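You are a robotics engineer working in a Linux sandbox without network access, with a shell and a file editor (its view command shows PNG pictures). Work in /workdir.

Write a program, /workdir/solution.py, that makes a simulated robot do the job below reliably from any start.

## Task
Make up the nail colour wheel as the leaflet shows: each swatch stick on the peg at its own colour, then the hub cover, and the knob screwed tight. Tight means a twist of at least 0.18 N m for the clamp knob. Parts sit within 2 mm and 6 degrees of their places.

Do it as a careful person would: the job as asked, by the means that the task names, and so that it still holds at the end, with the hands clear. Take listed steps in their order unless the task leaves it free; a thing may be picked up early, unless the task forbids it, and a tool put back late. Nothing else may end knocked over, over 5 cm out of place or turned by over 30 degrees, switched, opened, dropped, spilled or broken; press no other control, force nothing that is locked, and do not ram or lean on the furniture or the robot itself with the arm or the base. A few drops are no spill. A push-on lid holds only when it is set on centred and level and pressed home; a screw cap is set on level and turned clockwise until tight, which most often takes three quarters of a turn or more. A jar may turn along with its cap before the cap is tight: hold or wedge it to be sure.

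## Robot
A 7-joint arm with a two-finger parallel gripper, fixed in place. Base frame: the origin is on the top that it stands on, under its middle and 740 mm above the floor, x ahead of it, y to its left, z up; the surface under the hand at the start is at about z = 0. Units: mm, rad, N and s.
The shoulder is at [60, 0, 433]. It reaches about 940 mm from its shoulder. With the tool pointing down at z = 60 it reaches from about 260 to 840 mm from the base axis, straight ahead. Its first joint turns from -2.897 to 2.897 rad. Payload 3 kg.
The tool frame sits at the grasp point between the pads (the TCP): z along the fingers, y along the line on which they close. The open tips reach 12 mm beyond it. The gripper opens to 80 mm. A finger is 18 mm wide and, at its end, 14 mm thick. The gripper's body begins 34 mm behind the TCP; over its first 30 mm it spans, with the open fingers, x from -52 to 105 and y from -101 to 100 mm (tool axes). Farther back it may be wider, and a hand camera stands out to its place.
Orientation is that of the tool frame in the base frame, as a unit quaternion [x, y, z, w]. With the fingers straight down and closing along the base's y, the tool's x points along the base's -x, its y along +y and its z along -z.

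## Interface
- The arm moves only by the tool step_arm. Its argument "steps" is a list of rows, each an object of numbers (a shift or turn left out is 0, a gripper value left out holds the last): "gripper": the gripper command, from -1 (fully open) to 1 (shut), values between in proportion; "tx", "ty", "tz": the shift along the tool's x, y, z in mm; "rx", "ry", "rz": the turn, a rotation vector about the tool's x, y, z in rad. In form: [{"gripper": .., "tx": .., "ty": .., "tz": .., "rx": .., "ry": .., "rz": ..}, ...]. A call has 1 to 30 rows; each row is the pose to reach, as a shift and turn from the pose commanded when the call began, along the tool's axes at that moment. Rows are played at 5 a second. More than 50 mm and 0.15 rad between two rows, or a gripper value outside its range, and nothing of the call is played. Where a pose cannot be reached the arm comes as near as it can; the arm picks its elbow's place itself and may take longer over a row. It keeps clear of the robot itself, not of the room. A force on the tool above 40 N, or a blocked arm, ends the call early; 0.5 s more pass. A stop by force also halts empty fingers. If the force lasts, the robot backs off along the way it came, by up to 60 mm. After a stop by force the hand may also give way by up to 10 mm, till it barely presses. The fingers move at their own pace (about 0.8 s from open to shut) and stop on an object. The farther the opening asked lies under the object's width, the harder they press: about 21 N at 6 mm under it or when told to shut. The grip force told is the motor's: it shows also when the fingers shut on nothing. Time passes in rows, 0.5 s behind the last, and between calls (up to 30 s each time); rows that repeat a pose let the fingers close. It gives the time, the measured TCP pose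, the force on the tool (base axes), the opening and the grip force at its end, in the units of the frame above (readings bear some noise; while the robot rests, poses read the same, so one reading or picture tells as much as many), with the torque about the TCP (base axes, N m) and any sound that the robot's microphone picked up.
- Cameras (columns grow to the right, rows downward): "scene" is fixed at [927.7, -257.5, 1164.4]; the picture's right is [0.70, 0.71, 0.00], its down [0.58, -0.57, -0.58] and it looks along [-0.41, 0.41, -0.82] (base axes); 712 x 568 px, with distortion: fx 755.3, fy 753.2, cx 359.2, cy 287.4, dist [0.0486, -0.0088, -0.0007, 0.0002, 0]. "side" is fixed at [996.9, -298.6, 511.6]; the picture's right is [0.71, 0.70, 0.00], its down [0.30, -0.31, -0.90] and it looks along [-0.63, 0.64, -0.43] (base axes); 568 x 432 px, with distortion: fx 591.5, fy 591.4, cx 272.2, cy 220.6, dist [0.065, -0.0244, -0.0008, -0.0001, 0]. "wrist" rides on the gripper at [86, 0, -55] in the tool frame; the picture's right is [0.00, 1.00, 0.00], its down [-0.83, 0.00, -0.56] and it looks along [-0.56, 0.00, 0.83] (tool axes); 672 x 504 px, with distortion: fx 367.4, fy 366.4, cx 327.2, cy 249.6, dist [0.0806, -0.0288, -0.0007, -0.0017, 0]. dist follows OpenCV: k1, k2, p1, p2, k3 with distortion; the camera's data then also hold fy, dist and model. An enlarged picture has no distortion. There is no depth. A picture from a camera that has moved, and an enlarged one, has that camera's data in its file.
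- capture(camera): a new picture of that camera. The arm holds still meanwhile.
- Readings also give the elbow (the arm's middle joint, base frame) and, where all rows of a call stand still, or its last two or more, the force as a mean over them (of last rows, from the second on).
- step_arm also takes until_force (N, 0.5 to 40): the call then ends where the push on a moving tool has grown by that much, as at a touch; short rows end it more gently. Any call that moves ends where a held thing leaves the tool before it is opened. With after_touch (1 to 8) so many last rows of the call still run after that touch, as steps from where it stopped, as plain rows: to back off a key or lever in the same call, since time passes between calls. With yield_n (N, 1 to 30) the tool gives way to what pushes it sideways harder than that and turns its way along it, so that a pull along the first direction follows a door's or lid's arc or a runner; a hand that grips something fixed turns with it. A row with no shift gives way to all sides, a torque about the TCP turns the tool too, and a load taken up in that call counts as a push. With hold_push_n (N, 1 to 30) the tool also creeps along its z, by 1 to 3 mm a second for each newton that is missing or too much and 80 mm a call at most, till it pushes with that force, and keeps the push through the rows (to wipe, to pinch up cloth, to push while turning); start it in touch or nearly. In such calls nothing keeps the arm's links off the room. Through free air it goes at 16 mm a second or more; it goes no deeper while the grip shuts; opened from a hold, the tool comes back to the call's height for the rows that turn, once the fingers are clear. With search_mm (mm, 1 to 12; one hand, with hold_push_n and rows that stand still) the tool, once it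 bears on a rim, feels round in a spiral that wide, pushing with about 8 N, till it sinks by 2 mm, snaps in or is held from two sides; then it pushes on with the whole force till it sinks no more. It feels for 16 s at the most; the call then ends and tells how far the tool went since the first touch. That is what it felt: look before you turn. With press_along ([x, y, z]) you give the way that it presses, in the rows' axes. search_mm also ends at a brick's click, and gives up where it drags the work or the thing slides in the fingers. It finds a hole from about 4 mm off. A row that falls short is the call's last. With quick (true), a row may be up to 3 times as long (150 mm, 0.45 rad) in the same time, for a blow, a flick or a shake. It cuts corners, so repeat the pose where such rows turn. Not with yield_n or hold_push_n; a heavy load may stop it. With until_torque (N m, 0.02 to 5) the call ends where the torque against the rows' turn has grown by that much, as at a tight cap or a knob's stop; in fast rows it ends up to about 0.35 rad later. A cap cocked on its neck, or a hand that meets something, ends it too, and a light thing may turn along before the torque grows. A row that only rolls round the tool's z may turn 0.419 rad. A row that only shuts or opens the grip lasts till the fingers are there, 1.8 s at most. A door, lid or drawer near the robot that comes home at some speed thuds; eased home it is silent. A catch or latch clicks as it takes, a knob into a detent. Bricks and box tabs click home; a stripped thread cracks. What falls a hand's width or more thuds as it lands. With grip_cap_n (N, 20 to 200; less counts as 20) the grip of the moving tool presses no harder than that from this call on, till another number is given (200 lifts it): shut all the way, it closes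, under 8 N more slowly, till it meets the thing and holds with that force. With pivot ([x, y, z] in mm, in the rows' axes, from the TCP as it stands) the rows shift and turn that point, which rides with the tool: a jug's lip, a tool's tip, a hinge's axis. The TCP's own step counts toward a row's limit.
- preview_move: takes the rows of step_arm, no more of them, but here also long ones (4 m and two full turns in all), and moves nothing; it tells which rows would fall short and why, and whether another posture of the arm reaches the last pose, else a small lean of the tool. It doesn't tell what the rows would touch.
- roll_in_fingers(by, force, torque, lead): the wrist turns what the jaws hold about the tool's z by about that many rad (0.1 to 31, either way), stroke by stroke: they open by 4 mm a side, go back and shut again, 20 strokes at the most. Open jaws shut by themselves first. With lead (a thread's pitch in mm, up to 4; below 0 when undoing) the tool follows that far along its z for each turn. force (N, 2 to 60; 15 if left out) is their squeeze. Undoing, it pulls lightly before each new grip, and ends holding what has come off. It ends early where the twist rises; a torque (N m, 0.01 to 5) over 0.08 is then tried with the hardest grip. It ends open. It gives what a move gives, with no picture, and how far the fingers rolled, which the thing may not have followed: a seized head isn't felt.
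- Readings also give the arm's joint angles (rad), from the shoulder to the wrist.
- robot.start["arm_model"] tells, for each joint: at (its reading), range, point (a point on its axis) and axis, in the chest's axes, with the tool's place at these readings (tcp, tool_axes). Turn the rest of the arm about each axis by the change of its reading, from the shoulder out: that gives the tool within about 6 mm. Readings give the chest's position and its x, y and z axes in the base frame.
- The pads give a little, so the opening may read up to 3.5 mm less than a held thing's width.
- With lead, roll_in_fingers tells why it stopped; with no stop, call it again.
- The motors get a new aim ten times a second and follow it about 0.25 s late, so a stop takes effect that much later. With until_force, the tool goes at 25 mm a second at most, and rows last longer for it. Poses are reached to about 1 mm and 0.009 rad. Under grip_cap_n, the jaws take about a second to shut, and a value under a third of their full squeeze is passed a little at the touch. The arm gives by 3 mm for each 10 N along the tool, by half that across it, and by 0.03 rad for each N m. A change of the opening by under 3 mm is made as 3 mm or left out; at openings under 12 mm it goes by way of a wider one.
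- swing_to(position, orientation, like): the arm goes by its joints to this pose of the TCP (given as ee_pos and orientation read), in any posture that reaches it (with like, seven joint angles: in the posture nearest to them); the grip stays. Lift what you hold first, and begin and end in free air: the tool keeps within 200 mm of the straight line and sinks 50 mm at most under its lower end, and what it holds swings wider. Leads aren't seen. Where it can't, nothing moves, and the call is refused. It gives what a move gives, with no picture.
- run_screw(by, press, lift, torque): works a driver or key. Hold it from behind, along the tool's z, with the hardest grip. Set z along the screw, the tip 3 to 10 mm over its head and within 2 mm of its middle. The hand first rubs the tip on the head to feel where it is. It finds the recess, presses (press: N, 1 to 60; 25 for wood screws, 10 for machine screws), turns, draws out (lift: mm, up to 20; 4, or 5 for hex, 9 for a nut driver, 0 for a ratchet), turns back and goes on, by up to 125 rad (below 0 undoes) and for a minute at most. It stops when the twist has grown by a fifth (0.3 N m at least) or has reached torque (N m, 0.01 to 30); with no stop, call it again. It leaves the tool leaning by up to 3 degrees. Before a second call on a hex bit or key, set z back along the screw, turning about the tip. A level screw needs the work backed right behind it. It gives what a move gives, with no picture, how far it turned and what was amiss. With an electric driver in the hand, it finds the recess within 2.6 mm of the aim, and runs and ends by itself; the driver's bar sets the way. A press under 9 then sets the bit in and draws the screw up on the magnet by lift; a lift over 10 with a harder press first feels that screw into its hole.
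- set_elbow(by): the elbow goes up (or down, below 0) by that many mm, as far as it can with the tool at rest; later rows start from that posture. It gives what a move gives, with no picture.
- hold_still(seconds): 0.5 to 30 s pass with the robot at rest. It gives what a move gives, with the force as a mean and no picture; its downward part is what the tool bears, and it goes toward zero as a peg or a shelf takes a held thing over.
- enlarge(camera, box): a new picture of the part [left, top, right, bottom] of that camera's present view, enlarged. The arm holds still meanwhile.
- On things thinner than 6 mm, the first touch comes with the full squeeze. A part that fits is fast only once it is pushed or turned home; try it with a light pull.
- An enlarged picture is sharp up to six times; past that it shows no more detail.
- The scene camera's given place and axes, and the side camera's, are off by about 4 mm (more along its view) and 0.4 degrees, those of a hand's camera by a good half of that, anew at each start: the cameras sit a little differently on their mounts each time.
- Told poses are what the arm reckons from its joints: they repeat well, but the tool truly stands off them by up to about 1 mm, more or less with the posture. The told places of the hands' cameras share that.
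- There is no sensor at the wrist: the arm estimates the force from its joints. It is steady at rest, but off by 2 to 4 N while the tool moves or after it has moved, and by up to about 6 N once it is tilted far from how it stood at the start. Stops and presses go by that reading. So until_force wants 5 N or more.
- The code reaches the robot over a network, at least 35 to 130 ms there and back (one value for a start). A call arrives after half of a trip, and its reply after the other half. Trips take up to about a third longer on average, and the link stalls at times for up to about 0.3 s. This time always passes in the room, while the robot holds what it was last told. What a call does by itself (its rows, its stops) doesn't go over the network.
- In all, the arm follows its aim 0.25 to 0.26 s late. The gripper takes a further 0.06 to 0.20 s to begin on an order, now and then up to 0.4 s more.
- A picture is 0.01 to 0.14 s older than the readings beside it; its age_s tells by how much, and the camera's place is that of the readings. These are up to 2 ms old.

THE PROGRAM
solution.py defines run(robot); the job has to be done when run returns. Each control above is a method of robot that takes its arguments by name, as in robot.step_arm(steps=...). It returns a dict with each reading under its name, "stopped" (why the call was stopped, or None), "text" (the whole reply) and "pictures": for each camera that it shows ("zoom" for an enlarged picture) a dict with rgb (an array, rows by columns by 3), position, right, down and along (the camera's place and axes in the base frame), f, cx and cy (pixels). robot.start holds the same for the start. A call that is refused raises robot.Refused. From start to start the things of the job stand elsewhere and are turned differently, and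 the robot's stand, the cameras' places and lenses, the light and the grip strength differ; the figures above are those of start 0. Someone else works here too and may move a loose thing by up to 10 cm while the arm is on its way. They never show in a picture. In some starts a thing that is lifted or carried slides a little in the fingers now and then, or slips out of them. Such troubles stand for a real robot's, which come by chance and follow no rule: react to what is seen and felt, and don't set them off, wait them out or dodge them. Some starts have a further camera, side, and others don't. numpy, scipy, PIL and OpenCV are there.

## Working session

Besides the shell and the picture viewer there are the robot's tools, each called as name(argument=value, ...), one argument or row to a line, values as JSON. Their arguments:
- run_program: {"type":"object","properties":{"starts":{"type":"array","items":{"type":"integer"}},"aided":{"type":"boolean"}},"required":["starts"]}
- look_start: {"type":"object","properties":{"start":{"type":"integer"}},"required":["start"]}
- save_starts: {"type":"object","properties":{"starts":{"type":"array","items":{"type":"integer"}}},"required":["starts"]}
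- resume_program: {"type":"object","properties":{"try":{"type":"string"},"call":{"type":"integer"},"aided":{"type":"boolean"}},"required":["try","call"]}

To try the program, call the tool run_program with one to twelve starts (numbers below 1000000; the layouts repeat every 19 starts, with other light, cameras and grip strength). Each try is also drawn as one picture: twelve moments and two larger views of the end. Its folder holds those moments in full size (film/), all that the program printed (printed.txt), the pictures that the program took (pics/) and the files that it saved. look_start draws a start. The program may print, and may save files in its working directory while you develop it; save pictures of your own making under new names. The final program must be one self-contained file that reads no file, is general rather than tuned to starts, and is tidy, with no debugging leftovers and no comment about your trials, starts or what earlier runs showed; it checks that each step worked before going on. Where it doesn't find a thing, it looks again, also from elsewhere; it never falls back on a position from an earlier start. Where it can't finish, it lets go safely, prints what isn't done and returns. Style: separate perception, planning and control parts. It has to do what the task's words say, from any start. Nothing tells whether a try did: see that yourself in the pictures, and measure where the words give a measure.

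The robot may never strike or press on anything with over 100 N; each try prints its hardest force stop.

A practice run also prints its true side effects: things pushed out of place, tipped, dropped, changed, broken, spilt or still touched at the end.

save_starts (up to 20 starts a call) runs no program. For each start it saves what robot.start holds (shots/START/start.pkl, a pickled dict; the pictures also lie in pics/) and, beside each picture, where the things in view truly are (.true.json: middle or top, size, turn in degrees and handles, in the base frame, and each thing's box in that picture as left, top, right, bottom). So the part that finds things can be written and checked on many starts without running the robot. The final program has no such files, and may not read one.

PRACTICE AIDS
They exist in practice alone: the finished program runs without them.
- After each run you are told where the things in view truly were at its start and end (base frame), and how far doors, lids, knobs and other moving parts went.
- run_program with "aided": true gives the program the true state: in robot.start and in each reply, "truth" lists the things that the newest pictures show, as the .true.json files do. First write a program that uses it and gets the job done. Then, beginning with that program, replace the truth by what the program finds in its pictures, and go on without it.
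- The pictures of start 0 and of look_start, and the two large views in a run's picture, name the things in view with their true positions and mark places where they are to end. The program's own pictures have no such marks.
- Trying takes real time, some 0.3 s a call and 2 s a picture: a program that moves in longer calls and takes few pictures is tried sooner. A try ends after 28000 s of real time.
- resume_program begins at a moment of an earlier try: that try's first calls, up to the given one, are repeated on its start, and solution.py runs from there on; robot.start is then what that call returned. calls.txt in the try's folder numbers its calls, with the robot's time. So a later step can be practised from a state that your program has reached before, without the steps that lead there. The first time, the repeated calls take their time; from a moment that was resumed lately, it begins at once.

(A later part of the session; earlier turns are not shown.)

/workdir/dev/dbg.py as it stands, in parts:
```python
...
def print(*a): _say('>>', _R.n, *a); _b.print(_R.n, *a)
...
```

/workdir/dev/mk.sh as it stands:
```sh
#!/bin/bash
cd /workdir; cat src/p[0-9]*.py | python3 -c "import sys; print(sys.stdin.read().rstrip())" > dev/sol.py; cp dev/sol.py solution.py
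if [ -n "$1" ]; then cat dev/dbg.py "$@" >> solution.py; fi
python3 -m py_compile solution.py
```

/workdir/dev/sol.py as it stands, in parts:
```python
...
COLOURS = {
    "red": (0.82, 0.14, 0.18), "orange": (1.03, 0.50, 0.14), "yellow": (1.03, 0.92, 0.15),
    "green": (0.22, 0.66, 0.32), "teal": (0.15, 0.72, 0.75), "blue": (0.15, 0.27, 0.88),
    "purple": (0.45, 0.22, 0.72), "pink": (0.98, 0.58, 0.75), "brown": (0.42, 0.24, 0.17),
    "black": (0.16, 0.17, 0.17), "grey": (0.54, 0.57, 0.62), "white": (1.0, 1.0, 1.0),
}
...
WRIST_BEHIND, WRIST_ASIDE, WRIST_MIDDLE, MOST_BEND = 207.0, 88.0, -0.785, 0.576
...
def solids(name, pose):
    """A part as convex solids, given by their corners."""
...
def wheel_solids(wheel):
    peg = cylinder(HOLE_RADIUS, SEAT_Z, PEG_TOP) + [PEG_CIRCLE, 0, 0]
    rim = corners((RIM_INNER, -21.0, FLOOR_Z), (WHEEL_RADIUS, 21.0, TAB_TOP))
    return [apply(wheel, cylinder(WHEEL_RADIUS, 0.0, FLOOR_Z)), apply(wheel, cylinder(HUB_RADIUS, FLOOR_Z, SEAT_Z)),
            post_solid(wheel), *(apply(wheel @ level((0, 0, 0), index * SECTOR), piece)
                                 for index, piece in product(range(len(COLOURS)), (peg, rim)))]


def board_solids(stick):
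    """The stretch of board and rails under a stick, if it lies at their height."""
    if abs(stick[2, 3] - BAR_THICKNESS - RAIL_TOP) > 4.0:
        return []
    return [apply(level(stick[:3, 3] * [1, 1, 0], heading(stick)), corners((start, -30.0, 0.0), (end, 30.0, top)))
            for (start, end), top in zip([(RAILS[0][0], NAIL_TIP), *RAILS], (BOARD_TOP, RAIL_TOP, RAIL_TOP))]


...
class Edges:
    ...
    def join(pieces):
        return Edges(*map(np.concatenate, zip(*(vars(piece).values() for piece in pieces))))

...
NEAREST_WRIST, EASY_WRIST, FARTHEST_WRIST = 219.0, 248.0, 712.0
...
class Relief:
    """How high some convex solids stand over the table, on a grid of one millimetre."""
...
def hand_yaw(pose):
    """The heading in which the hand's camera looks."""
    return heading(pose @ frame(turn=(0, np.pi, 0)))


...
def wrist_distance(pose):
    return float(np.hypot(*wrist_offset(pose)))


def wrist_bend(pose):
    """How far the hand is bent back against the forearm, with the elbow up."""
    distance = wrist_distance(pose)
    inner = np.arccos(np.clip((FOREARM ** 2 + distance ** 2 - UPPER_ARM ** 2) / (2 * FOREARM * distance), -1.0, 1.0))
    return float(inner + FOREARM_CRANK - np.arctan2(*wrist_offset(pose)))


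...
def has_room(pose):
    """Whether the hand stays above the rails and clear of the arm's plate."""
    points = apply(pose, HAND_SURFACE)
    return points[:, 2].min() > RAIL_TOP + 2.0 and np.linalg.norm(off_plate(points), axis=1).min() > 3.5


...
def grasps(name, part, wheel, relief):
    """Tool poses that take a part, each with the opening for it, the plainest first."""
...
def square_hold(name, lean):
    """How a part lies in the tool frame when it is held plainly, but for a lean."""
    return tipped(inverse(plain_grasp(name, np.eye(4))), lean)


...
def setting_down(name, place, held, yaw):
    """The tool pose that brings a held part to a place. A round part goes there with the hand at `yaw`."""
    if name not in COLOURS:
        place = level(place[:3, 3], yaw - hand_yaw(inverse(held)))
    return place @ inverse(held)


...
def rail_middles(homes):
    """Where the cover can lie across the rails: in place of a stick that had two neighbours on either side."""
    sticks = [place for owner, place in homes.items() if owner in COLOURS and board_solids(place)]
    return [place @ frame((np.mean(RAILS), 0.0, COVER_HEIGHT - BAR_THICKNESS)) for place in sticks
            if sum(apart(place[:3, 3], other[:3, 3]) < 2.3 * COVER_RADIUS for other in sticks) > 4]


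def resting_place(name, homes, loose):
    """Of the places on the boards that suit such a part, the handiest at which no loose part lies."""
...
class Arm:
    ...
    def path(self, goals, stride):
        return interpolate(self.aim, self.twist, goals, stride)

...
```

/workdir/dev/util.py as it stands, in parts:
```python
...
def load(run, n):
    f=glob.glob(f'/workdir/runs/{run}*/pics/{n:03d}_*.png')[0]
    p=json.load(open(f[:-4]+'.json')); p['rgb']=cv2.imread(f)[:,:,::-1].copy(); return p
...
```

resume_program(
  try="runs/046_start211",
  call=380,
  aided=true,
)

```text
start 211: the program ran to its end; ended at 717 s after 76 calls; force stops 0; side effects: none; picture: runs/048_start211/film.png
truly, at the start (base frame, mm): colour wheel base middle [440.0, 301.0, 30.0], turned 87.0 degrees; swatch stick middle [193.0, 221.0, 34.0], turned -172.0 degrees; swatch stick middle [633.0, 308.0, 34.0], turned 0.0 degrees; swatch stick middle [178.0, 334.0, 34.0], turned -172.0 degrees; swatch stick middle [198.0, 183.0, 34.0], turned -172.0 degrees; swatch stick middle [633.0, 384.0, 34.0], turned 0.0 degrees; swatch stick middle [633.0, 232.0, 34.0], turned 0.0 degrees; swatch stick middle [183.0, 296.0, 34.0], turned -172.0 degrees; swatch stick middle [633.0, 194.0, 34.0], turned 0.0 degrees; swatch stick middle [173.0, 371.0, 34.0], turned -172.0 degrees; swatch stick middle [633.0, 346.0, 34.0], turned 0.0 degrees; swatch stick middle [188.0, 258.0, 34.0], turned -172.0 degrees; swatch stick middle [633.0, 270.0, 34.0], turned 0.0 degrees; hub cover middle [71.0, 262.0, 31.0], turned -172.0 degrees; clamp knob middle [748.0, 269.0, 31.0], turned 180.0 degrees; colour wheel parts board middle [686.0, 289.0, 16.0], turned 0.0 degrees
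truly, at the end (base frame, mm): colour wheel base middle [437.0, 296.0, 30.0], turned 86.0 degrees; swatch stick middle [367.0, 301.0, 24.0], turned 176.0 degrees; swatch stick middle [379.0, 335.0, 24.0], turned 146.0 degrees; swatch stick middle [406.0, 359.0, 24.0], turned 116.0 degrees; swatch stick middle [441.0, 366.0, 24.0], turned 86.0 degrees; swatch stick middle [475.0, 355.0, 24.0], turned 56.0 degrees; swatch stick middle [499.0, 328.0, 24.0], turned 26.0 degrees; swatch stick middle [506.0, 292.0, 24.0], turned -3.0 degrees; swatch stick middle [495.0, 258.0, 24.0], turned -34.0 degrees; swatch stick middle [468.0, 234.0, 24.0], turned -64.0 degrees; swatch stick middle [433.0, 226.0, 24.0], turned -94.0 degrees; swatch stick middle [398.0, 238.0, 24.0], turned -124.0 degrees; swatch stick middle [374.0, 266.0, 24.0], turned -154.0 degrees; hub cover middle [436.0, 296.0, 36.0], turned 169.0 degrees; clamp knob middle [437.0, 296.0, 64.0], turned -163.0 degrees; colour wheel parts board middle [686.0, 289.0, 16.0], turned 0.0 degrees
396 cover: it has to be laid down and taken at another slant
457 True True
```

```bash
cd /workdir && cut -c1-150 runs/048_start211/log.txt | grep -E "LA|askew|fit_held|>>"; python3 - <<'EOF'
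import sys,glob; sys.path.insert(0,'/workdir/dev')
from util import *
from sol import *
o=pickle.load(open('/workdir/runs/048_start211/out.pkl','rb'))
for l in o['log'][:4]:
    print(l['n'],[(t['centre'],t.get('tilt')) for t in (l['truth'] or []) if 'cover' in t['name']])
bad=0
for f in sorted(glob.glob('/workdir/runs/04[23]_*/out.pkl')):
    o=pickle.load(open(f,'rb')); h=o['homes']; p=resting_place('cover',h,{'knob':h['knob']})
    rel=Relief([*wheel_solids(o['wheel']),*(s for n in COLOURS for s in board_solids(h[n])),*solids('knob',h['knob'])])
    g=next(grasps('cover',p,o['wheel'],rel))[0]
    ok=[bool(has_room(G) and NEAREST_WRIST<wrist_distance(G)<FARTHEST_WRIST and wrist_bend(G)<MOST_BEND) for G in (setting_down('cover',p,square_hold('cover',l),hand_yaw(g)) for l in (-0.7,-0.5,0.0,0.5))]
    print(f[-11:-8],len(rail_middles(h)),p[:3,3].round(),''.join('+' if k else '-' for k in ok),end=' | ')
EOF
dev/mk.sh
```

```text
>> 396 cover: it has to be laid down and taken at another slant
LAY -0.607782795189349
LAID [620.3 271.3  52. ] [ 0.3  0.  25.2]
  416 identify_askew cover [619.3 271.   52.7] [ 0.2  0.3 -0. ] q=0.99 bor:1.00 bos:1.00 dis:0.98
  426 fit_held [-3.8  1.2 -0.2] [-0.1 -0.5  0. ] q=0.95 bor:1.00 bos:1.00 dis:0.89
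  428 fit_held [ 0.1 -0.1  0.3] [-0.   0.1  0. ] q=0.95 bor:1.00 bos:0.90 dis:0.95
  449 fit_held [-4.4  0.7 -0.2] [ 0. -2.  0.] q=1.00 ski:1.00 top:1.00
  451 fit_held [ 0.  -0.   0.1] [-0.2  0.2  0. ] q=0.97 ski:1.00 top:0.94
>> 457 True True
390 [([71.0, 262.0, 31.0], 0)]
413 [([619.0, 270.0, 42.0], 0)]
416 [([619.0, 270.0, 42.0], 0)]
426 [([433.0, 295.0, 106.0], 0)]
100 4 [118. 370.  52.] +++- | 101 4 [216. 280.  52.] +++- | 102 4 [565. 266.  53.] ++++ | 103 4 [615. 268.  53.] ++++ | 104 4 [ 57. 349.  52.] +++- | 105 4 [285. 274.  52.] +++- | 106 4 [632. 241.  53.] ++++ | 107 4 [243. 322.  52.] +++- | 108 4 [226. 315.  52.] +++- | 109 4 [663. 179.  53.] -+++ | 110 4 [258. 288.  52.] +++- | 111 4 [264. 245.  52.] +++- | 112 4 [642. 254.  53.] -+++ | 113 4 [301. 230.  52.] +++- | 114 4 [626. 268.  52.] -+++ | 115 4 [515. 190.  41.] +++- | 116 4 [619. 270.  53.] ++++ | 117 4 [229. 314.  52.] +++- | 118 4 [222. 314.  52.] +++- | 128 4 [663. 179.  53.] -+++ | 134 4 [514. 192.  40.] +++- | 139 4 [216. 280.  52.] +++- | 153 4 [514. 191.  40.] +++- | 172 4 [515. 190.  41.] +++- | 
```

```bash
cd /workdir && dev/mk.sh && cmp solution.py dev/sol.py && python3 dev/lint.py && rm -rf src_049 && cp -r src src_049 && grep -c -E "_pk|_say|truth|open\(" solution.py
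```

```text
unused: ['run']
1747 lines
0
```

run_program(
  starts=[212,213,214,215,216,217,218,219,222,229,241,248],
)

```text
start 212: the program ran to its end; ended at 797 s after 529 calls; force stops 0; side effects: none; picture: runs/049_start212/film.png
truly, at the start (base frame, mm): colour wheel base middle [432.0, 299.0, 30.0], turned 8.0 degrees; swatch stick middle [210.0, 240.0, 34.0], turned 174.0 degrees; swatch stick middle [643.0, 290.0, 34.0], turned 6.0 degrees; swatch stick middle [221.0, 353.0, 34.0], turned 174.0 degrees; swatch stick middle [206.0, 202.0, 34.0], turned 174.0 degrees; swatch stick middle [636.0, 366.0, 34.0], turned 6.0 degrees; swatch stick middle [651.0, 215.0, 34.0], turned 6.0 degrees; swatch stick middle [218.0, 315.0, 34.0], turned 174.0 degrees; swatch stick middle [655.0, 177.0, 34.0], turned 6.0 degrees; swatch stick middle [225.0, 391.0, 34.0], turned 174.0 degrees; swatch stick middle [640.0, 328.0, 34.0], turned 6.0 degrees; swatch stick middle [214.0, 277.0, 34.0], turned 174.0 degrees; swatch stick middle [647.0, 253.0, 34.0], turned 6.0 degrees; hub cover middle [101.0, 308.0, 31.0], turned 174.0 degrees; clamp knob middle [762.0, 264.0, 31.0], turned -174.0 degrees; colour wheel parts board middle [163.0, 302.0, 16.0], turned -6.0 degrees
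truly, at the end (base frame, mm): colour wheel base middle [429.0, 293.0, 30.0], turned 6.0 degrees; swatch stick middle [422.0, 362.0, 24.0], turned 95.0 degrees; swatch stick middle [458.0, 356.0, 24.0], turned 65.0 degrees; swatch stick middle [486.0, 334.0, 24.0], turned 36.0 degrees; swatch stick middle [498.0, 300.0, 24.0], turned 6.0 degrees; swatch stick middle [492.0, 264.0, 24.0], turned -24.0 degrees; swatch stick middle [470.0, 236.0, 24.0], turned -55.0 degrees; swatch stick middle [436.0, 224.0, 24.0], turned -84.0 degrees; swatch stick middle [400.0, 229.0, 24.0], turned -115.0 degrees; swatch stick middle [373.0, 252.0, 24.0], turned -144.0 degrees; swatch stick middle [360.0, 286.0, 24.0], turned -175.0 degrees; swatch stick middle [366.0, 321.0, 24.0], turned 156.0 degrees; swatch stick middle [388.0, 349.0, 24.0], turned 126.0 degrees; hub cover middle [429.0, 293.0, 35.0], turned 134.0 degrees; clamp knob middle [429.0, 293.0, 56.0], turned 154.0 degrees; colour wheel leaflet middle [470.0, 569.0, 133.0], turned 2.0 degrees
the knob bore a twist of 0.30 N m
the wheel is made up

start 213: the program ran to its end; ended at 760 s after 503 calls; force stops 0; side effects: none; picture: runs/049_start213/film.png
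truly, at the start (base frame, mm): colour wheel base middle [440.0, 283.0, 30.0], turned 137.0 degrees; swatch stick middle [201.0, 240.0, 34.0], turned 174.0 degrees; swatch stick middle [649.0, 302.0, 34.0], turned 1.0 degrees; swatch stick middle [214.0, 353.0, 34.0], turned 174.0 degrees; swatch stick middle [197.0, 202.0, 34.0], turned 174.0 degrees; swatch stick middle [647.0, 378.0, 34.0], turned 1.0 degrees; swatch stick middle [650.0, 226.0, 34.0], turned 1.0 degrees; swatch stick middle [210.0, 315.0, 34.0], turned 174.0 degrees; swatch stick middle [650.0, 188.0, 34.0], turned 1.0 degrees; swatch stick middle [218.0, 391.0, 34.0], turned 174.0 degrees; swatch stick middle [648.0, 340.0, 34.0], turned 1.0 degrees; swatch stick middle [205.0, 278.0, 34.0], turned 174.0 degrees; swatch stick middle [649.0, 264.0, 34.0], turned 1.0 degrees; hub cover middle [93.0, 309.0, 31.0], turned 174.0 degrees; clamp knob middle [764.0, 265.0, 31.0], turned -179.0 degrees; colour wheel parts board middle [155.0, 302.0, 16.0], turned -6.0 degrees
truly, at the end (base frame, mm): colour wheel base middle [444.0, 274.0, 30.0], turned 127.0 degrees; swatch stick middle [388.0, 233.0, 24.0], turned -143.0 degrees; swatch stick middle [374.0, 266.0, 24.0], turned -173.0 degrees; swatch stick middle [380.0, 301.0, 24.0], turned 157.0 degrees; swatch stick middle [402.0, 330.0, 24.0], turned 127.0 degrees; swatch stick middle [436.0, 343.0, 24.0], turned 97.0 degrees; swatch stick middle [471.0, 339.0, 24.0], turned 67.0 degrees; swatch stick middle [500.0, 316.0, 24.0], turned 37.0 degrees; swatch stick middle [514.0, 283.0, 24.0], turned 7.0 degrees; swatch stick middle [509.0, 247.0, 24.0], turned -23.0 degrees; swatch stick middle [486.0, 218.0, 24.0], turned -53.0 degrees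; swatch stick middle [452.0, 205.0, 24.0], turned -83.0 degrees; swatch stick middle [416.0, 210.0, 24.0], turned -113.0 degrees; hub cover middle [443.0, 274.0, 35.0], turned -34.0 degrees; clamp knob middle [444.0, 274.0, 56.0], turned 137.0 degrees; colour wheel parts board middle [702.0, 284.0, 16.0], turned 1.0 degrees
the knob bore a twist of 0.28 N m
the wheel is made up

start 214: the program ran to its end; ended at 795 s after 506 calls; force stops 0; side effects: none; picture: runs/049_start214/film.png
truly, at the start (base frame, mm): colour wheel base middle [208.0, 517.0, 30.0], turned -126.0 degrees; swatch stick middle [163.0, 308.0, 34.0], turned -135.0 degrees; swatch stick middle [387.0, 638.0, 34.0], turned 40.0 degrees; swatch stick middle [82.0, 388.0, 34.0], turned -135.0 degrees; swatch stick middle [190.0, 281.0, 34.0], turned -135.0 degrees; swatch stick middle [338.0, 696.0, 34.0], turned 40.0 degrees; swatch stick middle [435.0, 580.0, 34.0], turned 40.0 degrees; swatch stick middle [109.0, 361.0, 34.0], turned -135.0 degrees; swatch stick middle [460.0, 550.0, 34.0], turned 40.0 degrees; swatch stick middle [55.0, 415.0, 34.0], turned -135.0 degrees; swatch stick middle [362.0, 667.0, 34.0], turned 40.0 degrees; swatch stick middle [136.0, 335.0, 34.0], turned -135.0 degrees; swatch stick middle [411.0, 609.0, 34.0], turned 40.0 degrees; hub cover middle [41.0, 266.0, 31.0], turned -135.0 degrees; clamp knob middle [500.0, 682.0, 31.0], turned -140.0 degrees; colour wheel leaflet middle [1.0, 643.0, 133.0], turned 37.0 degrees
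truly, at the end (base frame, mm): colour wheel base middle [209.0, 518.0, 30.0], turned -127.0 degrees; swatch stick middle [265.0, 476.0, 24.0], turned -37.0 degrees; swatch stick middle [237.0, 454.0, 24.0], turned -67.0 degrees; swatch stick middle [200.0, 448.0, 24.0], turned -97.0 degrees; swatch stick middle [167.0, 462.0, 24.0], turned -127.0 degrees; swatch stick middle [145.0, 490.0, 24.0], turned -157.0 degrees; swatch stick middle [140.0, 526.0, 24.0], turned 173.0 degrees; swatch stick middle [153.0, 559.0, 24.0], turned 143.0 degrees; swatch stick middle [181.0, 582.0, 24.0], turned 113.0 degrees; swatch stick middle [217.0, 588.0, 24.0], turned 83.0 degrees; swatch stick middle [250.0, 574.0, 24.0], turned 53.0 degrees; swatch stick middle [273.0, 546.0, 24.0], turned 23.0 degrees; swatch stick middle [278.0, 510.0, 24.0], turned -6.0 degrees; hub cover middle [209.0, 518.0, 35.0], turned -154.0 degrees; clamp knob middle [209.0, 518.0, 56.0], turned -173.0 degrees; colour wheel leaflet middle [1.0, 643.0, 133.0], turned 37.0 degrees
the knob bore a twist of 0.41 N m
the wheel is made up

start 215: the program ran to its end; ended at 805 s after 510 calls; force stops 0; side effects: none; picture: runs/049_start215/film.png
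truly, at the start (base frame, mm): colour wheel base middle [415.0, 280.0, 30.0], turned 11.0 degrees; swatch stick middle [190.0, 207.0, 34.0], turned 170.0 degrees; swatch stick middle [661.0, 312.0, 34.0], turned -12.0 degrees; swatch stick middle [210.0, 319.0, 34.0], turned 170.0 degrees; swatch stick middle [184.0, 170.0, 34.0], turned 170.0 degrees; swatch stick middle [677.0, 387.0, 34.0], turned -12.0 degrees; swatch stick middle [644.0, 238.0, 34.0], turned -12.0 degrees; swatch stick middle [203.0, 282.0, 34.0], turned 170.0 degrees; swatch stick middle [636.0, 201.0, 34.0], turned -12.0 degrees; swatch stick middle [216.0, 357.0, 34.0], turned 170.0 degrees; swatch stick middle [669.0, 349.0, 34.0], turned -12.0 degrees; swatch stick middle [197.0, 244.0, 34.0], turned 170.0 degrees; swatch stick middle [653.0, 275.0, 34.0], turned -12.0 degrees; hub cover middle [87.0, 283.0, 31.0], turned 170.0 degrees; clamp knob middle [765.0, 250.0, 31.0], turned 168.0 degrees; colour wheel parts board middle [708.0, 282.0, 16.0], turned -12.0 degrees
truly, at the end (base frame, mm): colour wheel base middle [413.0, 279.0, 30.0], turned 8.0 degrees; swatch stick middle [403.0, 348.0, 24.0], turned 98.0 degrees; swatch stick middle [439.0, 343.0, 24.0], turned 68.0 degrees; swatch stick middle [468.0, 322.0, 24.0], turned 39.0 degrees; swatch stick middle [482.0, 289.0, 24.0], turned 8.0 degrees; swatch stick middle [477.0, 253.0, 24.0], turned -22.0 degrees; swatch stick middle [456.0, 223.0, 24.0], turned -52.0 degrees; swatch stick middle [423.0, 210.0, 24.0], turned -82.0 degrees; swatch stick middle [387.0, 214.0, 24.0], turned -112.0 degrees; swatch stick middle [358.0, 236.0, 24.0], turned -142.0 degrees; swatch stick middle [344.0, 269.0, 24.0], turned -172.0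 degrees; swatch stick middle [349.0, 305.0, 24.0], turned 158.0 degrees; swatch stick middle [370.0, 334.0, 24.0], turned 128.0 degrees; hub cover middle [413.0, 278.0, 35.0], turned -44.0 degrees; clamp knob middle [413.0, 279.0, 56.0], turned 135.0 degrees; colour wheel parts board middle [148.0, 272.0, 16.0], turned -10.0 degrees
the knob bore a twist of 0.29 N m
the wheel is made up

start 216: the program ran to its end; ended at 897 s after 560 calls; force stops 0; side effects: none; picture: runs/049_start216/film.png
truly, at the start (base frame, mm): colour wheel base middle [398.0, 335.0, 30.0], turned -82.0 degrees; swatch stick middle [219.0, 248.0, 34.0], turned -168.0 degrees; swatch stick middle [576.0, 304.0, 34.0], turned 3.0 degrees; swatch stick middle [194.0, 359.0, 34.0], turned -168.0 degrees; swatch stick middle [227.0, 211.0, 34.0], turned -168.0 degrees; swatch stick middle [572.0, 380.0, 34.0], turned 3.0 degrees; swatch stick middle [580.0, 229.0, 34.0], turned 3.0 degrees; swatch stick middle [202.0, 322.0, 34.0], turned -168.0 degrees; swatch stick middle [582.0, 191.0, 34.0], turned 3.0 degrees; swatch stick middle [186.0, 396.0, 34.0], turned -168.0 degrees; swatch stick middle [574.0, 342.0, 34.0], turned 3.0 degrees; swatch stick middle [211.0, 285.0, 34.0], turned -168.0 degrees; swatch stick middle [578.0, 267.0, 34.0], turned 3.0 degrees; hub cover middle [94.0, 279.0, 31.0], turned -168.0 degrees; clamp knob middle [693.0, 272.0, 31.0], turned -177.0 degrees
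truly, at the end (base frame, mm): colour wheel base middle [400.0, 332.0, 30.0], turned -84.0 degrees; swatch stick middle [470.0, 339.0, 24.0], turned 6.0 degrees; swatch stick middle [464.0, 304.0, 24.0], turned -24.0 degrees; swatch stick middle [441.0, 276.0, 24.0], turned -54.0 degrees; swatch stick middle [407.0, 263.0, 24.0], turned -85.0 degrees; swatch stick middle [372.0, 269.0, 24.0], turned -114.0 degrees; swatch stick middle [344.0, 291.0, 24.0], turned -144.0 degrees; swatch stick middle [331.0, 325.0, 24.0], turned -174.0 degrees; swatch stick middle [337.0, 361.0, 24.0], turned 156.0 degrees; swatch stick middle [360.0, 390.0, 24.0], turned 125.0 degrees; swatch stick middle [393.0, 402.0, 24.0], turned 96.0 degrees; swatch stick middle [429.0, 397.0, 24.0], turned 66.0 degrees; swatch stick middle [457.0, 373.0, 24.0], turned 36.0 degrees; hub cover middle [400.0, 332.0, 35.0], turned -148.0 degrees; clamp knob middle [400.0, 332.0, 56.0], turned 141.0 degrees; colour wheel leaflet middle [455.0, 568.0, 133.0], turned 2.0 degrees
cover: the arm did not get there: stopped in row 3: the held thing left the tool; the commanded pose is now the measured one
the knob bore a twist of 0.33 N m
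the wheel is made up

start 217: the program ran to its end; ended at 800 s after 508 calls; force stops 0; side effects: none; picture: runs/049_start217/film.png
truly, at the start (base frame, mm): colour wheel base middle [430.0, 319.0, 30.0], turned 23.0 degrees; swatch stick middle [223.0, 211.0, 34.0], turned 178.0 degrees; swatch stick middle [636.0, 302.0, 34.0], turned -11.0 degrees; swatch stick middle [226.0, 325.0, 34.0], turned 178.0 degrees; swatch stick middle [222.0, 173.0, 34.0], turned 178.0 degrees; swatch stick middle [651.0, 376.0, 34.0], turned -11.0 degrees; swatch stick middle [621.0, 227.0, 34.0], turned -11.0 degrees; swatch stick middle [225.0, 287.0, 34.0], turned 178.0 degrees; swatch stick middle [613.0, 190.0, 34.0], turned -11.0 degrees; swatch stick middle [227.0, 363.0, 34.0], turned 178.0 degrees; swatch stick middle [643.0, 339.0, 34.0], turned -11.0 degrees; swatch stick middle [224.0, 249.0, 34.0], turned 178.0 degrees; swatch stick middle [628.0, 264.0, 34.0], turned -11.0 degrees; hub cover middle [109.0, 272.0, 31.0], turned 178.0 degrees; clamp knob middle [741.0, 240.0, 31.0], turned 169.0 degrees; colour wheel parts board middle [171.0, 270.0, 16.0], turned -2.0 degrees
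truly, at the end (base frame, mm): colour wheel base middle [427.0, 315.0, 30.0], turned 7.0 degrees; swatch stick middle [420.0, 384.0, 24.0], turned 97.0 degrees; swatch stick middle [455.0, 379.0, 24.0], turned 67.0 degrees; swatch stick middle [483.0, 356.0, 24.0], turned 37.0 degrees; swatch stick middle [497.0, 323.0, 24.0], turned 7.0 degrees; swatch stick middle [491.0, 287.0, 24.0], turned -23.0 degrees; swatch stick middle [470.0, 259.0, 24.0], turned -53.0 degrees; swatch stick middle [436.0, 245.0, 24.0], turned -83.0 degrees; swatch stick middle [400.0, 251.0, 24.0], turned -114.0 degrees; swatch stick middle [372.0, 273.0, 24.0], turned -143.0 degrees; swatch stick middle [358.0, 307.0, 24.0], turned -173.0 degrees; swatch stick middle [363.0, 342.0, 24.0], turned 157.0 degrees; swatch stick middle [385.0, 371.0, 24.0], turned 127.0 degrees; hub cover middle [427.0, 314.0, 35.0], turned -49.0 degrees; clamp knob middle [427.0, 315.0, 56.0], turned 123.0 degrees; colour wheel leaflet middle [517.0, 575.0, 133.0], turned 1.0 degrees
the knob bore a twist of 0.39 N m
the wheel is made up

start 218: the simulator could not run this start; take another

start 219: the program ran to its end; ended at 782 s after 505 calls; force stops 0; side effects: none; picture: runs/049_start219/film.png
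truly, at the start (base frame, mm): colour wheel base middle [485.0, 268.0, 30.0], turned -73.0 degrees; swatch stick middle [269.0, 199.0, 34.0], turned 178.0 degrees; swatch stick middle [694.0, 212.0, 34.0], turned 16.0 degrees; swatch stick middle [273.0, 313.0, 34.0], turned 178.0 degrees; swatch stick middle [267.0, 161.0, 34.0], turned 178.0 degrees; swatch stick middle [673.0, 284.0, 34.0], turned 16.0 degrees; swatch stick middle [716.0, 139.0, 34.0], turned 16.0 degrees; swatch stick middle [272.0, 275.0, 34.0], turned 178.0 degrees; swatch stick middle [727.0, 102.0, 34.0], turned 16.0 degrees; swatch stick middle [275.0, 351.0, 34.0], turned 178.0 degrees; swatch stick middle [684.0, 248.0, 34.0], turned 16.0 degrees; swatch stick middle [270.0, 237.0, 34.0], turned 178.0 degrees; swatch stick middle [705.0, 175.0, 34.0], turned 16.0 degrees; hub cover middle [156.0, 260.0, 31.0], turned 178.0 degrees; clamp knob middle [816.0, 207.0, 31.0], turned -164.0 degrees; colour wheel leaflet middle [428.0, 517.0, 133.0], turned 0.0 degrees
truly, at the end (base frame, mm): colour wheel base middle [487.0, 265.0, 30.0], turned -74.0 degrees; swatch stick middle [554.0, 283.0, 24.0], turned 16.0 degrees; swatch stick middle [555.0, 248.0, 24.0], turned -14.0 degrees; swatch stick middle [537.0, 216.0, 24.0], turned -44.0 degrees; swatch stick middle [506.0, 197.0, 24.0], turned -74.0 degrees; swatch stick middle [470.0, 197.0, 24.0], turned -104.0 degrees; swatch stick middle [438.0, 214.0, 24.0], turned -134.0 degrees; swatch stick middle [420.0, 245.0, 24.0], turned -164.0 degrees; swatch stick middle [419.0, 281.0, 24.0], turned 166.0 degrees; swatch stick middle [437.0, 313.0, 24.0], turned 136.0 degrees; swatch stick middle [468.0, 332.0, 24.0], turned 106.0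 degrees; swatch stick middle [504.0, 332.0, 24.0], turned 76.0 degrees; swatch stick middle [536.0, 315.0, 24.0], turned 46.0 degrees; hub cover middle [486.0, 264.0, 35.0], turned 4.0 degrees; clamp knob middle [487.0, 265.0, 56.0], turned 166.0 degrees; colour wheel leaflet middle [428.0, 517.0, 133.0], turned 0.0 degrees
the knob bore a twist of 0.40 N m
the wheel is made up

start 222: the program ran to its end; ended at 802 s after 511 calls; force stops 0; side effects: none; picture: runs/049_start222/film.png
truly, at the start (base frame, mm): colour wheel base middle [453.0, 334.0, 30.0], turned 177.0 degrees; swatch stick middle [206.0, 241.0, 34.0], turned 174.0 degrees; swatch stick middle [630.0, 305.0, 34.0], turned 1.0 degrees; swatch stick middle [218.0, 355.0, 34.0], turned 174.0 degrees; swatch stick middle [203.0, 204.0, 34.0], turned 174.0 degrees; swatch stick middle [629.0, 381.0, 34.0], turned 1.0 degrees; swatch stick middle [631.0, 229.0, 34.0], turned 1.0 degrees; swatch stick middle [214.0, 317.0, 34.0], turned 174.0 degrees; swatch stick middle [632.0, 191.0, 34.0], turned 1.0 degrees; swatch stick middle [221.0, 393.0, 34.0], turned 174.0 degrees; swatch stick middle [629.0, 343.0, 34.0], turned 1.0 degrees; swatch stick middle [210.0, 279.0, 34.0], turned 174.0 degrees; swatch stick middle [631.0, 267.0, 34.0], turned 1.0 degrees; hub cover middle [97.0, 309.0, 31.0], turned 174.0 degrees; clamp knob middle [746.0, 268.0, 31.0], turned -179.0 degrees; colour wheel parts board middle [683.0, 287.0, 16.0], turned 1.0 degrees
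truly, at the end (base frame, mm): colour wheel base middle [453.0, 334.0, 30.0], turned 175.0 degrees; swatch stick middle [447.0, 264.0, 24.0], turned -95.0 degrees; swatch stick middle [413.0, 277.0, 24.0], turned -125.0 degrees; swatch stick middle [390.0, 305.0, 24.0], turned -155.0 degrees; swatch stick middle [383.0, 340.0, 24.0], turned 175.0 degrees; swatch stick middle [396.0, 374.0, 24.0], turned 144.0 degrees; swatch stick middle [424.0, 398.0, 24.0], turned 115.0 degrees; swatch stick middle [460.0, 404.0, 24.0], turned 85.0 degrees; swatch stick middle [493.0, 391.0, 24.0], turned 55.0 degrees; swatch stick middle [517.0, 364.0, 24.0], turned 25.0 degrees; swatch stick middle [523.0, 328.0, 24.0], turned -5.0 degrees; swatch stick middle [510.0, 294.0, 24.0], turned -35.0 degrees; swatch stick middle [482.0, 271.0, 24.0], turned -65.0 degrees; hub cover middle [453.0, 335.0, 35.0], turned -20.0 degrees; clamp knob middle [453.0, 334.0, 56.0], turned 145.0 degrees; colour wheel leaflet middle [402.0, 564.0, 133.0], turned 0.0 degrees
the knob bore a twist of 0.27 N m
the wheel is made up

start 229: the program ran to its end; ended at 987 s after 566 calls; force stops 1, the hardest at 40 N; side effects: none; picture: runs/049_start229/film.png
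truly, at the start (base frame, mm): colour wheel base middle [326.0, -100.0, 30.0], turned -67.0 degrees; swatch stick middle [418.0, 106.0, 34.0], turned 67.0 degrees; swatch stick middle [180.0, -254.0, 34.0], turned -141.0 degrees; swatch stick middle [523.0, 62.0, 34.0], turned 67.0 degrees; swatch stick middle [383.0, 121.0, 34.0], turned 67.0 degrees; swatch stick middle [228.0, -313.0, 34.0], turned -141.0 degrees; swatch stick middle [132.0, -195.0, 34.0], turned -141.0 degrees; swatch stick middle [488.0, 77.0, 34.0], turned 67.0 degrees; swatch stick middle [108.0, -166.0, 34.0], turned -141.0 degrees; swatch stick middle [558.0, 48.0, 34.0], turned 67.0 degrees; swatch stick middle [204.0, -283.0, 34.0], turned -141.0 degrees; swatch stick middle [453.0, 92.0, 34.0], turned 67.0 degrees; swatch stick middle [156.0, -225.0, 34.0], turned -141.0 degrees; hub cover middle [515.0, 191.0, 31.0], turned 67.0 degrees; clamp knob middle [67.0, -297.0, 31.0], turned 39.0 degrees; colour wheel parts board middle [491.0, 133.0, 16.0], turned -113.0 degrees
truly, at the end (base frame, mm): colour wheel base middle [326.0, -96.0, 30.0], turned -78.0 degrees; swatch stick middle [394.0, -82.0, 24.0], turned 12.0 degrees; swatch stick middle [393.0, -117.0, 24.0], turned -18.0 degrees; swatch stick middle [373.0, -148.0, 24.0], turned -48.0 degrees; swatch stick middle [341.0, -165.0, 24.0], turned -78.0 degrees; swatch stick middle [305.0, -163.0, 24.0], turned -108.0 degrees; swatch stick middle [275.0, -142.0, 24.0], turned -138.0 degrees; swatch stick middle [258.0, -111.0, 24.0], turned -168.0 degrees; swatch stick middle [260.0, -75.0, 24.0], turned 162.0 degrees; swatch stick middle [279.0, -45.0, 24.0], turned 132.0 degrees; swatch stick middle [312.0, -28.0, 24.0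], turned 102.0 degrees; swatch stick middle [348.0, -30.0, 24.0], turned 72.0 degrees; swatch stick middle [378.0, -49.0, 24.0], turned 42.0 degrees; hub cover middle [327.0, -96.0, 35.0], turned 14.0 degrees; clamp knob middle [326.0, -96.0, 56.0], turned 46.0 degrees; colour wheel leaflet middle [456.0, -328.0, 133.0], turned -128.0 degrees
pink: it was not where it had been
pink: it has to be laid down and taken at another slant
the knob bore a twist of 0.26 N m
the wheel is made up

start 241: the program ran to its end; ended at 784 s after 507 calls; force stops 0; side effects: none; picture: runs/049_start241/film.png
truly, at the start (base frame, mm): colour wheel base middle [453.0, 334.0, 30.0], turned 177.0 degrees; swatch stick middle [206.0, 241.0, 34.0], turned 174.0 degrees; swatch stick middle [630.0, 305.0, 34.0], turned 1.0 degrees; swatch stick middle [217.0, 355.0, 34.0], turned 174.0 degrees; swatch stick middle [203.0, 204.0, 34.0], turned 174.0 degrees; swatch stick middle [629.0, 381.0, 34.0], turned 1.0 degrees; swatch stick middle [631.0, 229.0, 34.0], turned 1.0 degrees; swatch stick middle [214.0, 317.0, 34.0], turned 174.0 degrees; swatch stick middle [632.0, 191.0, 34.0], turned 1.0 degrees; swatch stick middle [221.0, 393.0, 34.0], turned 174.0 degrees; swatch stick middle [629.0, 343.0, 34.0], turned 1.0 degrees; swatch stick middle [210.0, 279.0, 34.0], turned 174.0 degrees; swatch stick middle [630.0, 267.0, 34.0], turned 1.0 degrees; hub cover middle [97.0, 309.0, 31.0], turned 174.0 degrees; clamp knob middle [746.0, 268.0, 31.0], turned -179.0 degrees; colour wheel leaflet middle [402.0, 564.0, 133.0], turned 0.0 degrees
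truly, at the end (base frame, mm): colour wheel base middle [451.0, 333.0, 30.0], turned 177.0 degrees; swatch stick middle [446.0, 263.0, 24.0], turned -94.0 degrees; swatch stick middle [412.0, 275.0, 24.0], turned -124.0 degrees; swatch stick middle [388.0, 302.0, 24.0], turned -154.0 degrees; swatch stick middle [381.0, 338.0, 24.0], turned 176.0 degrees; swatch stick middle [392.0, 372.0, 24.0], turned 146.0 degrees; swatch stick middle [419.0, 396.0, 24.0], turned 116.0 degrees; swatch stick middle [455.0, 403.0, 24.0], turned 87.0 degrees; swatch stick middle [489.0, 391.0, 24.0], turned 56.0 degrees; swatch stick middle [513.0, 365.0, 24.0], turned 27.0 degrees; swatch stick middle [520.0, 329.0, 24.0], turned -4.0 degrees; swatch stick middle [509.0, 295.0, 24.0], turned -34.0 degrees; swatch stick middle [482.0, 270.0, 24.0], turned -63.0 degrees; hub cover middle [450.0, 333.0, 35.0], turned -19.0 degrees; clamp knob middle [451.0, 333.0, 56.0], turned 154.0 degrees; colour wheel leaflet middle [402.0, 564.0, 133.0], turned 0.0 degrees
the knob bore a twist of 0.30 N m
the wheel is made up

start 248: the program ran to its end; ended at 907 s after 574 calls; force stops 0; side effects: none; picture: runs/049_start248/film.png
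truly, at the start (base frame, mm): colour wheel base middle [326.0, -100.0, 30.0], turned -67.0 degrees; swatch stick middle [418.0, 106.0, 34.0], turned 67.0 degrees; swatch stick middle [180.0, -254.0, 34.0], turned -141.0 degrees; swatch stick middle [523.0, 62.0, 34.0], turned 67.0 degrees; swatch stick middle [383.0, 121.0, 34.0], turned 67.0 degrees; swatch stick middle [228.0, -313.0, 34.0], turned -141.0 degrees; swatch stick middle [132.0, -195.0, 34.0], turned -141.0 degrees; swatch stick middle [488.0, 77.0, 34.0], turned 67.0 degrees; swatch stick middle [108.0, -166.0, 34.0], turned -141.0 degrees; swatch stick middle [558.0, 48.0, 34.0], turned 67.0 degrees; swatch stick middle [204.0, -283.0, 34.0], turned -141.0 degrees; swatch stick middle [453.0, 92.0, 34.0], turned 67.0 degrees; swatch stick middle [156.0, -225.0, 34.0], turned -141.0 degrees; hub cover middle [515.0, 191.0, 31.0], turned 67.0 degrees; clamp knob middle [67.0, -297.0, 31.0], turned 39.0 degrees; colour wheel parts board middle [491.0, 133.0, 16.0], turned -113.0 degrees
truly, at the end (base frame, mm): colour wheel base middle [323.0, -106.0, 30.0], turned -87.0 degrees; swatch stick middle [394.0, -102.0, 24.0], turned 3.0 degrees; swatch stick middle [386.0, -137.0, 24.0], turned -27.0 degrees; swatch stick middle [361.0, -164.0, 24.0], turned -58.0 degrees; swatch stick middle [327.0, -175.0, 24.0], turned -88.0 degrees; swatch stick middle [292.0, -168.0, 24.0], turned -117.0 degrees; swatch stick middle [265.0, -144.0, 24.0], turned -147.0 degrees; swatch stick middle [254.0, -110.0, 24.0], turned -177.0 degrees; swatch stick middle [261.0, -74.0, 24.0], turned 153.0 degrees; swatch stick middle [286.0, -47.0, 24.0], turned 123.0 degrees; swatch stick middle [320.0, -36.0, 24.0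], turned 93.0 degrees; swatch stick middle [355.0, -43.0, 24.0], turned 63.0 degrees; swatch stick middle [382.0, -68.0, 24.0], turned 33.0 degrees; hub cover middle [324.0, -106.0, 35.0], turned 5.0 degrees; clamp knob middle [323.0, -106.0, 56.0], turned 32.0 degrees; colour wheel leaflet middle [456.0, -328.0, 133.0], turned -128.0 degrees
pink: it has to be laid down and taken at another slant
the knob bore a twist of 0.31 N m
the wheel is made up
```

```bash
cd /workdir; cmp solution.py runs/049_start248/solution.py && echo "delivered file is the one that ran"; cat runs/049_start229/printed.txt; python3 - <<'EOF'
import glob,cv2,numpy as np
ims=[]
for d in sorted(glob.glob('/workdir/runs/049_start*')):
    fs=sorted(glob.glob(d+'/pics/*_wrist.png'))
    if not fs: print('no pictures',d); continue
    im=cv2.resize(cv2.imread(fs[-1]),(336,252),interpolation=cv2.INTER_AREA)
    cv2.putText(im,d[-3:],(4,18),0,0.6,(0,255,255),2); ims.append(im)
while len(ims)%4: ims.append(np.zeros_like(ims[0]))
cv2.imwrite('/workdir/dev/o49.png',np.vstack([np.hstack(ims[i:i+4]) for i in range(0,len(ims),4)]))
EOF
grep -i -E "force|stop" runs/049_start229/calls.txt | head
```

```text
delivered file is the one that ran
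pink: it was not where it had been
pink: it has to be laid down and taken at another slant
the knob bore a twist of 0.26 N m
the wheel is made up
```

View /workdir/dev/o49.png

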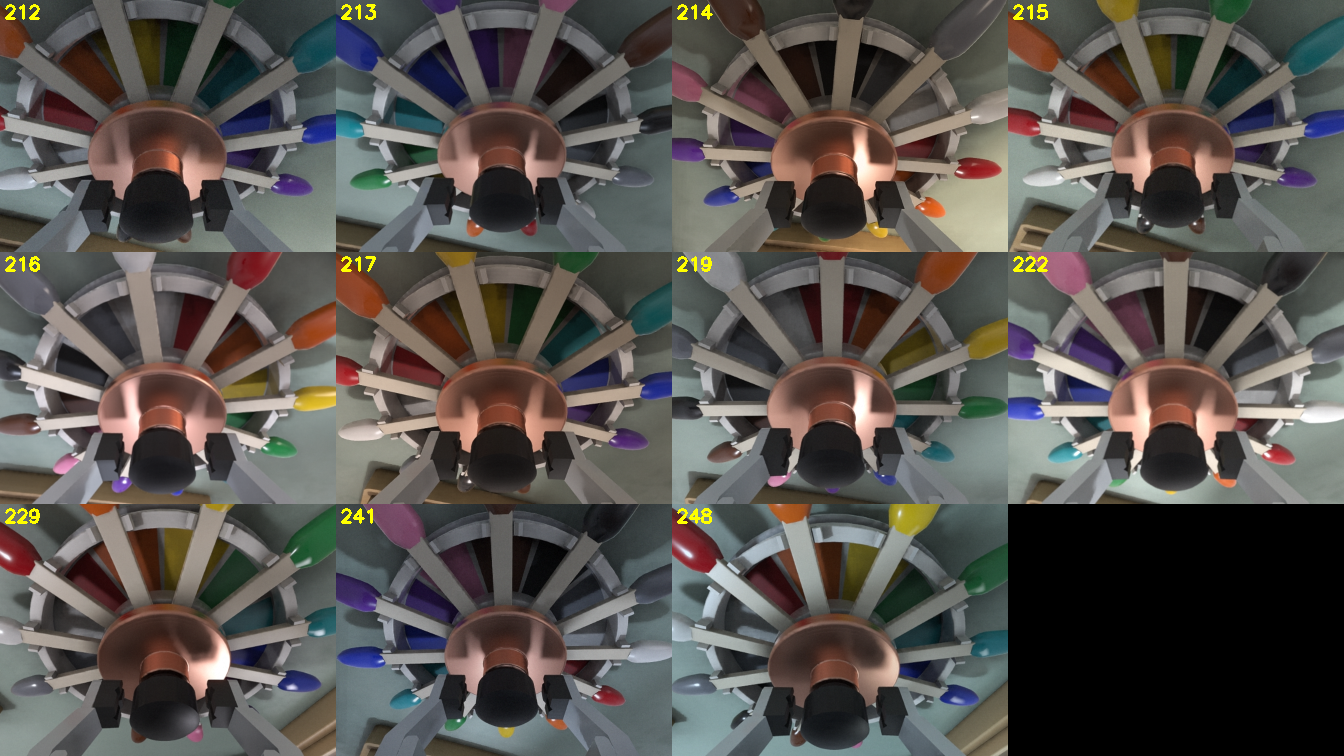

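View /workdir/runs/049_start229/film.png

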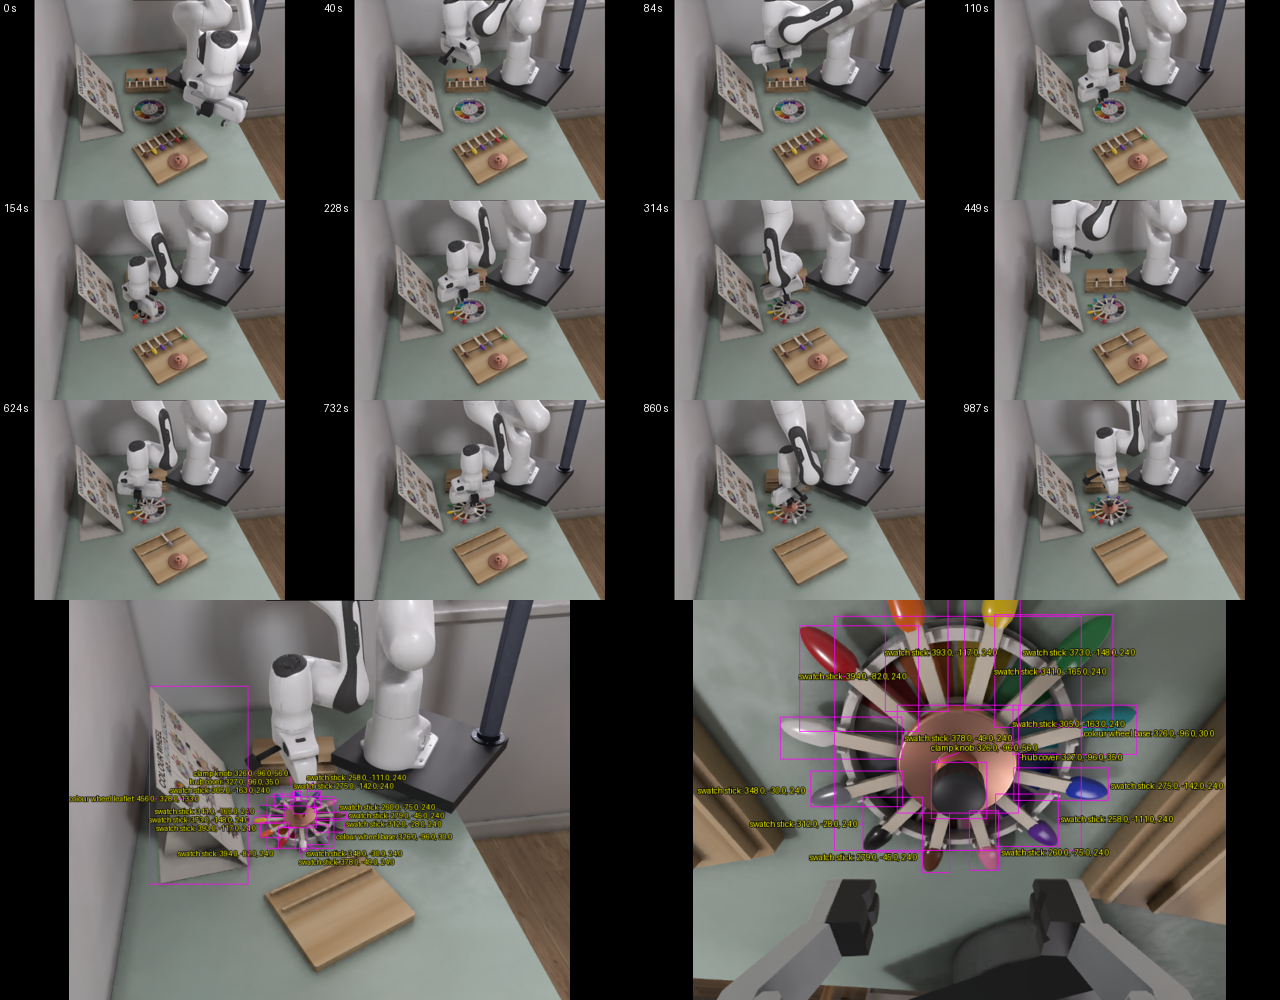

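View /workdir/runs/049_start216/film.png

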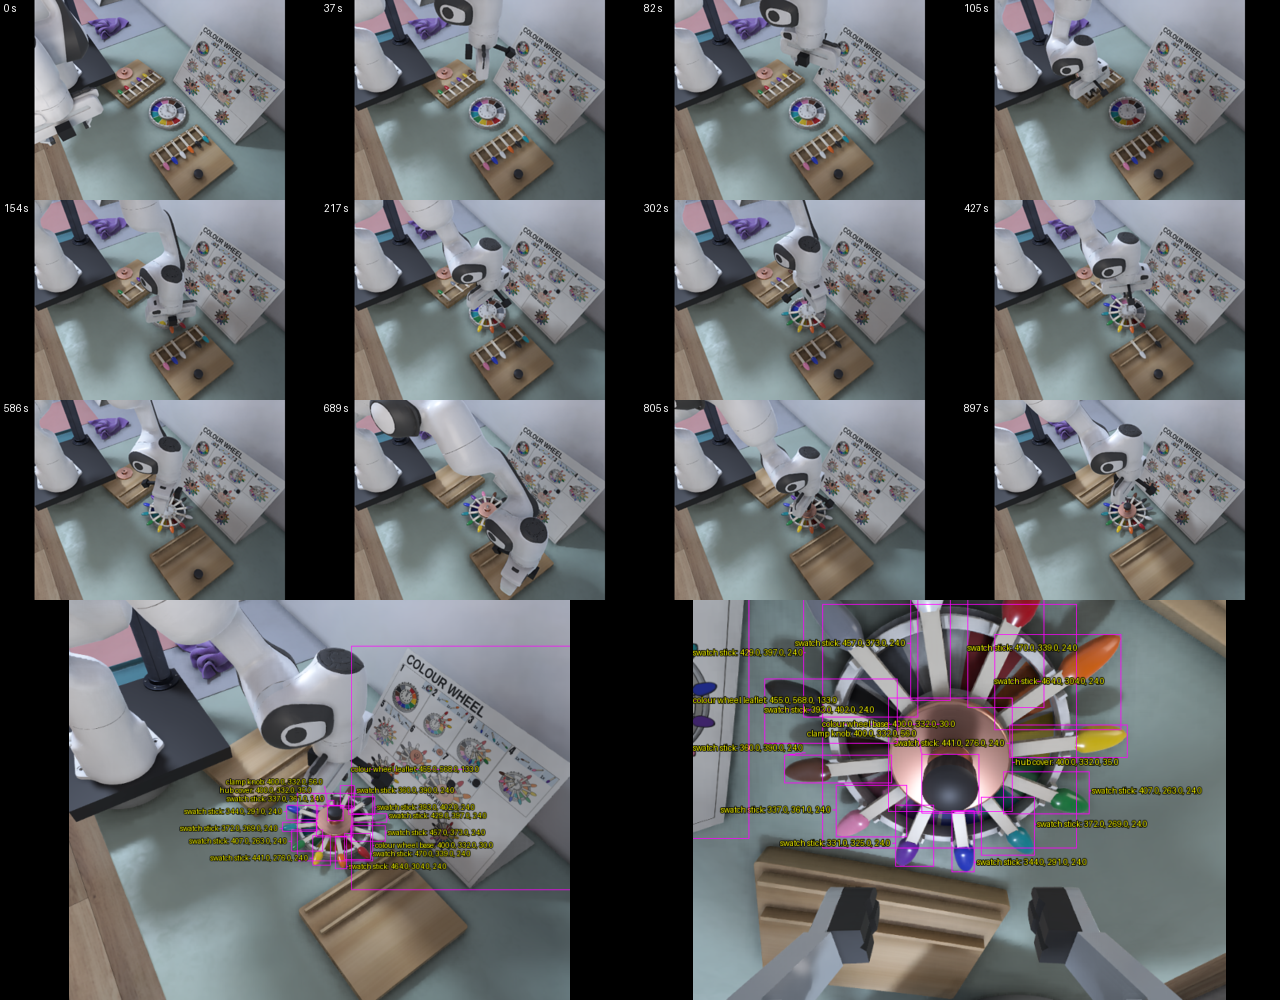

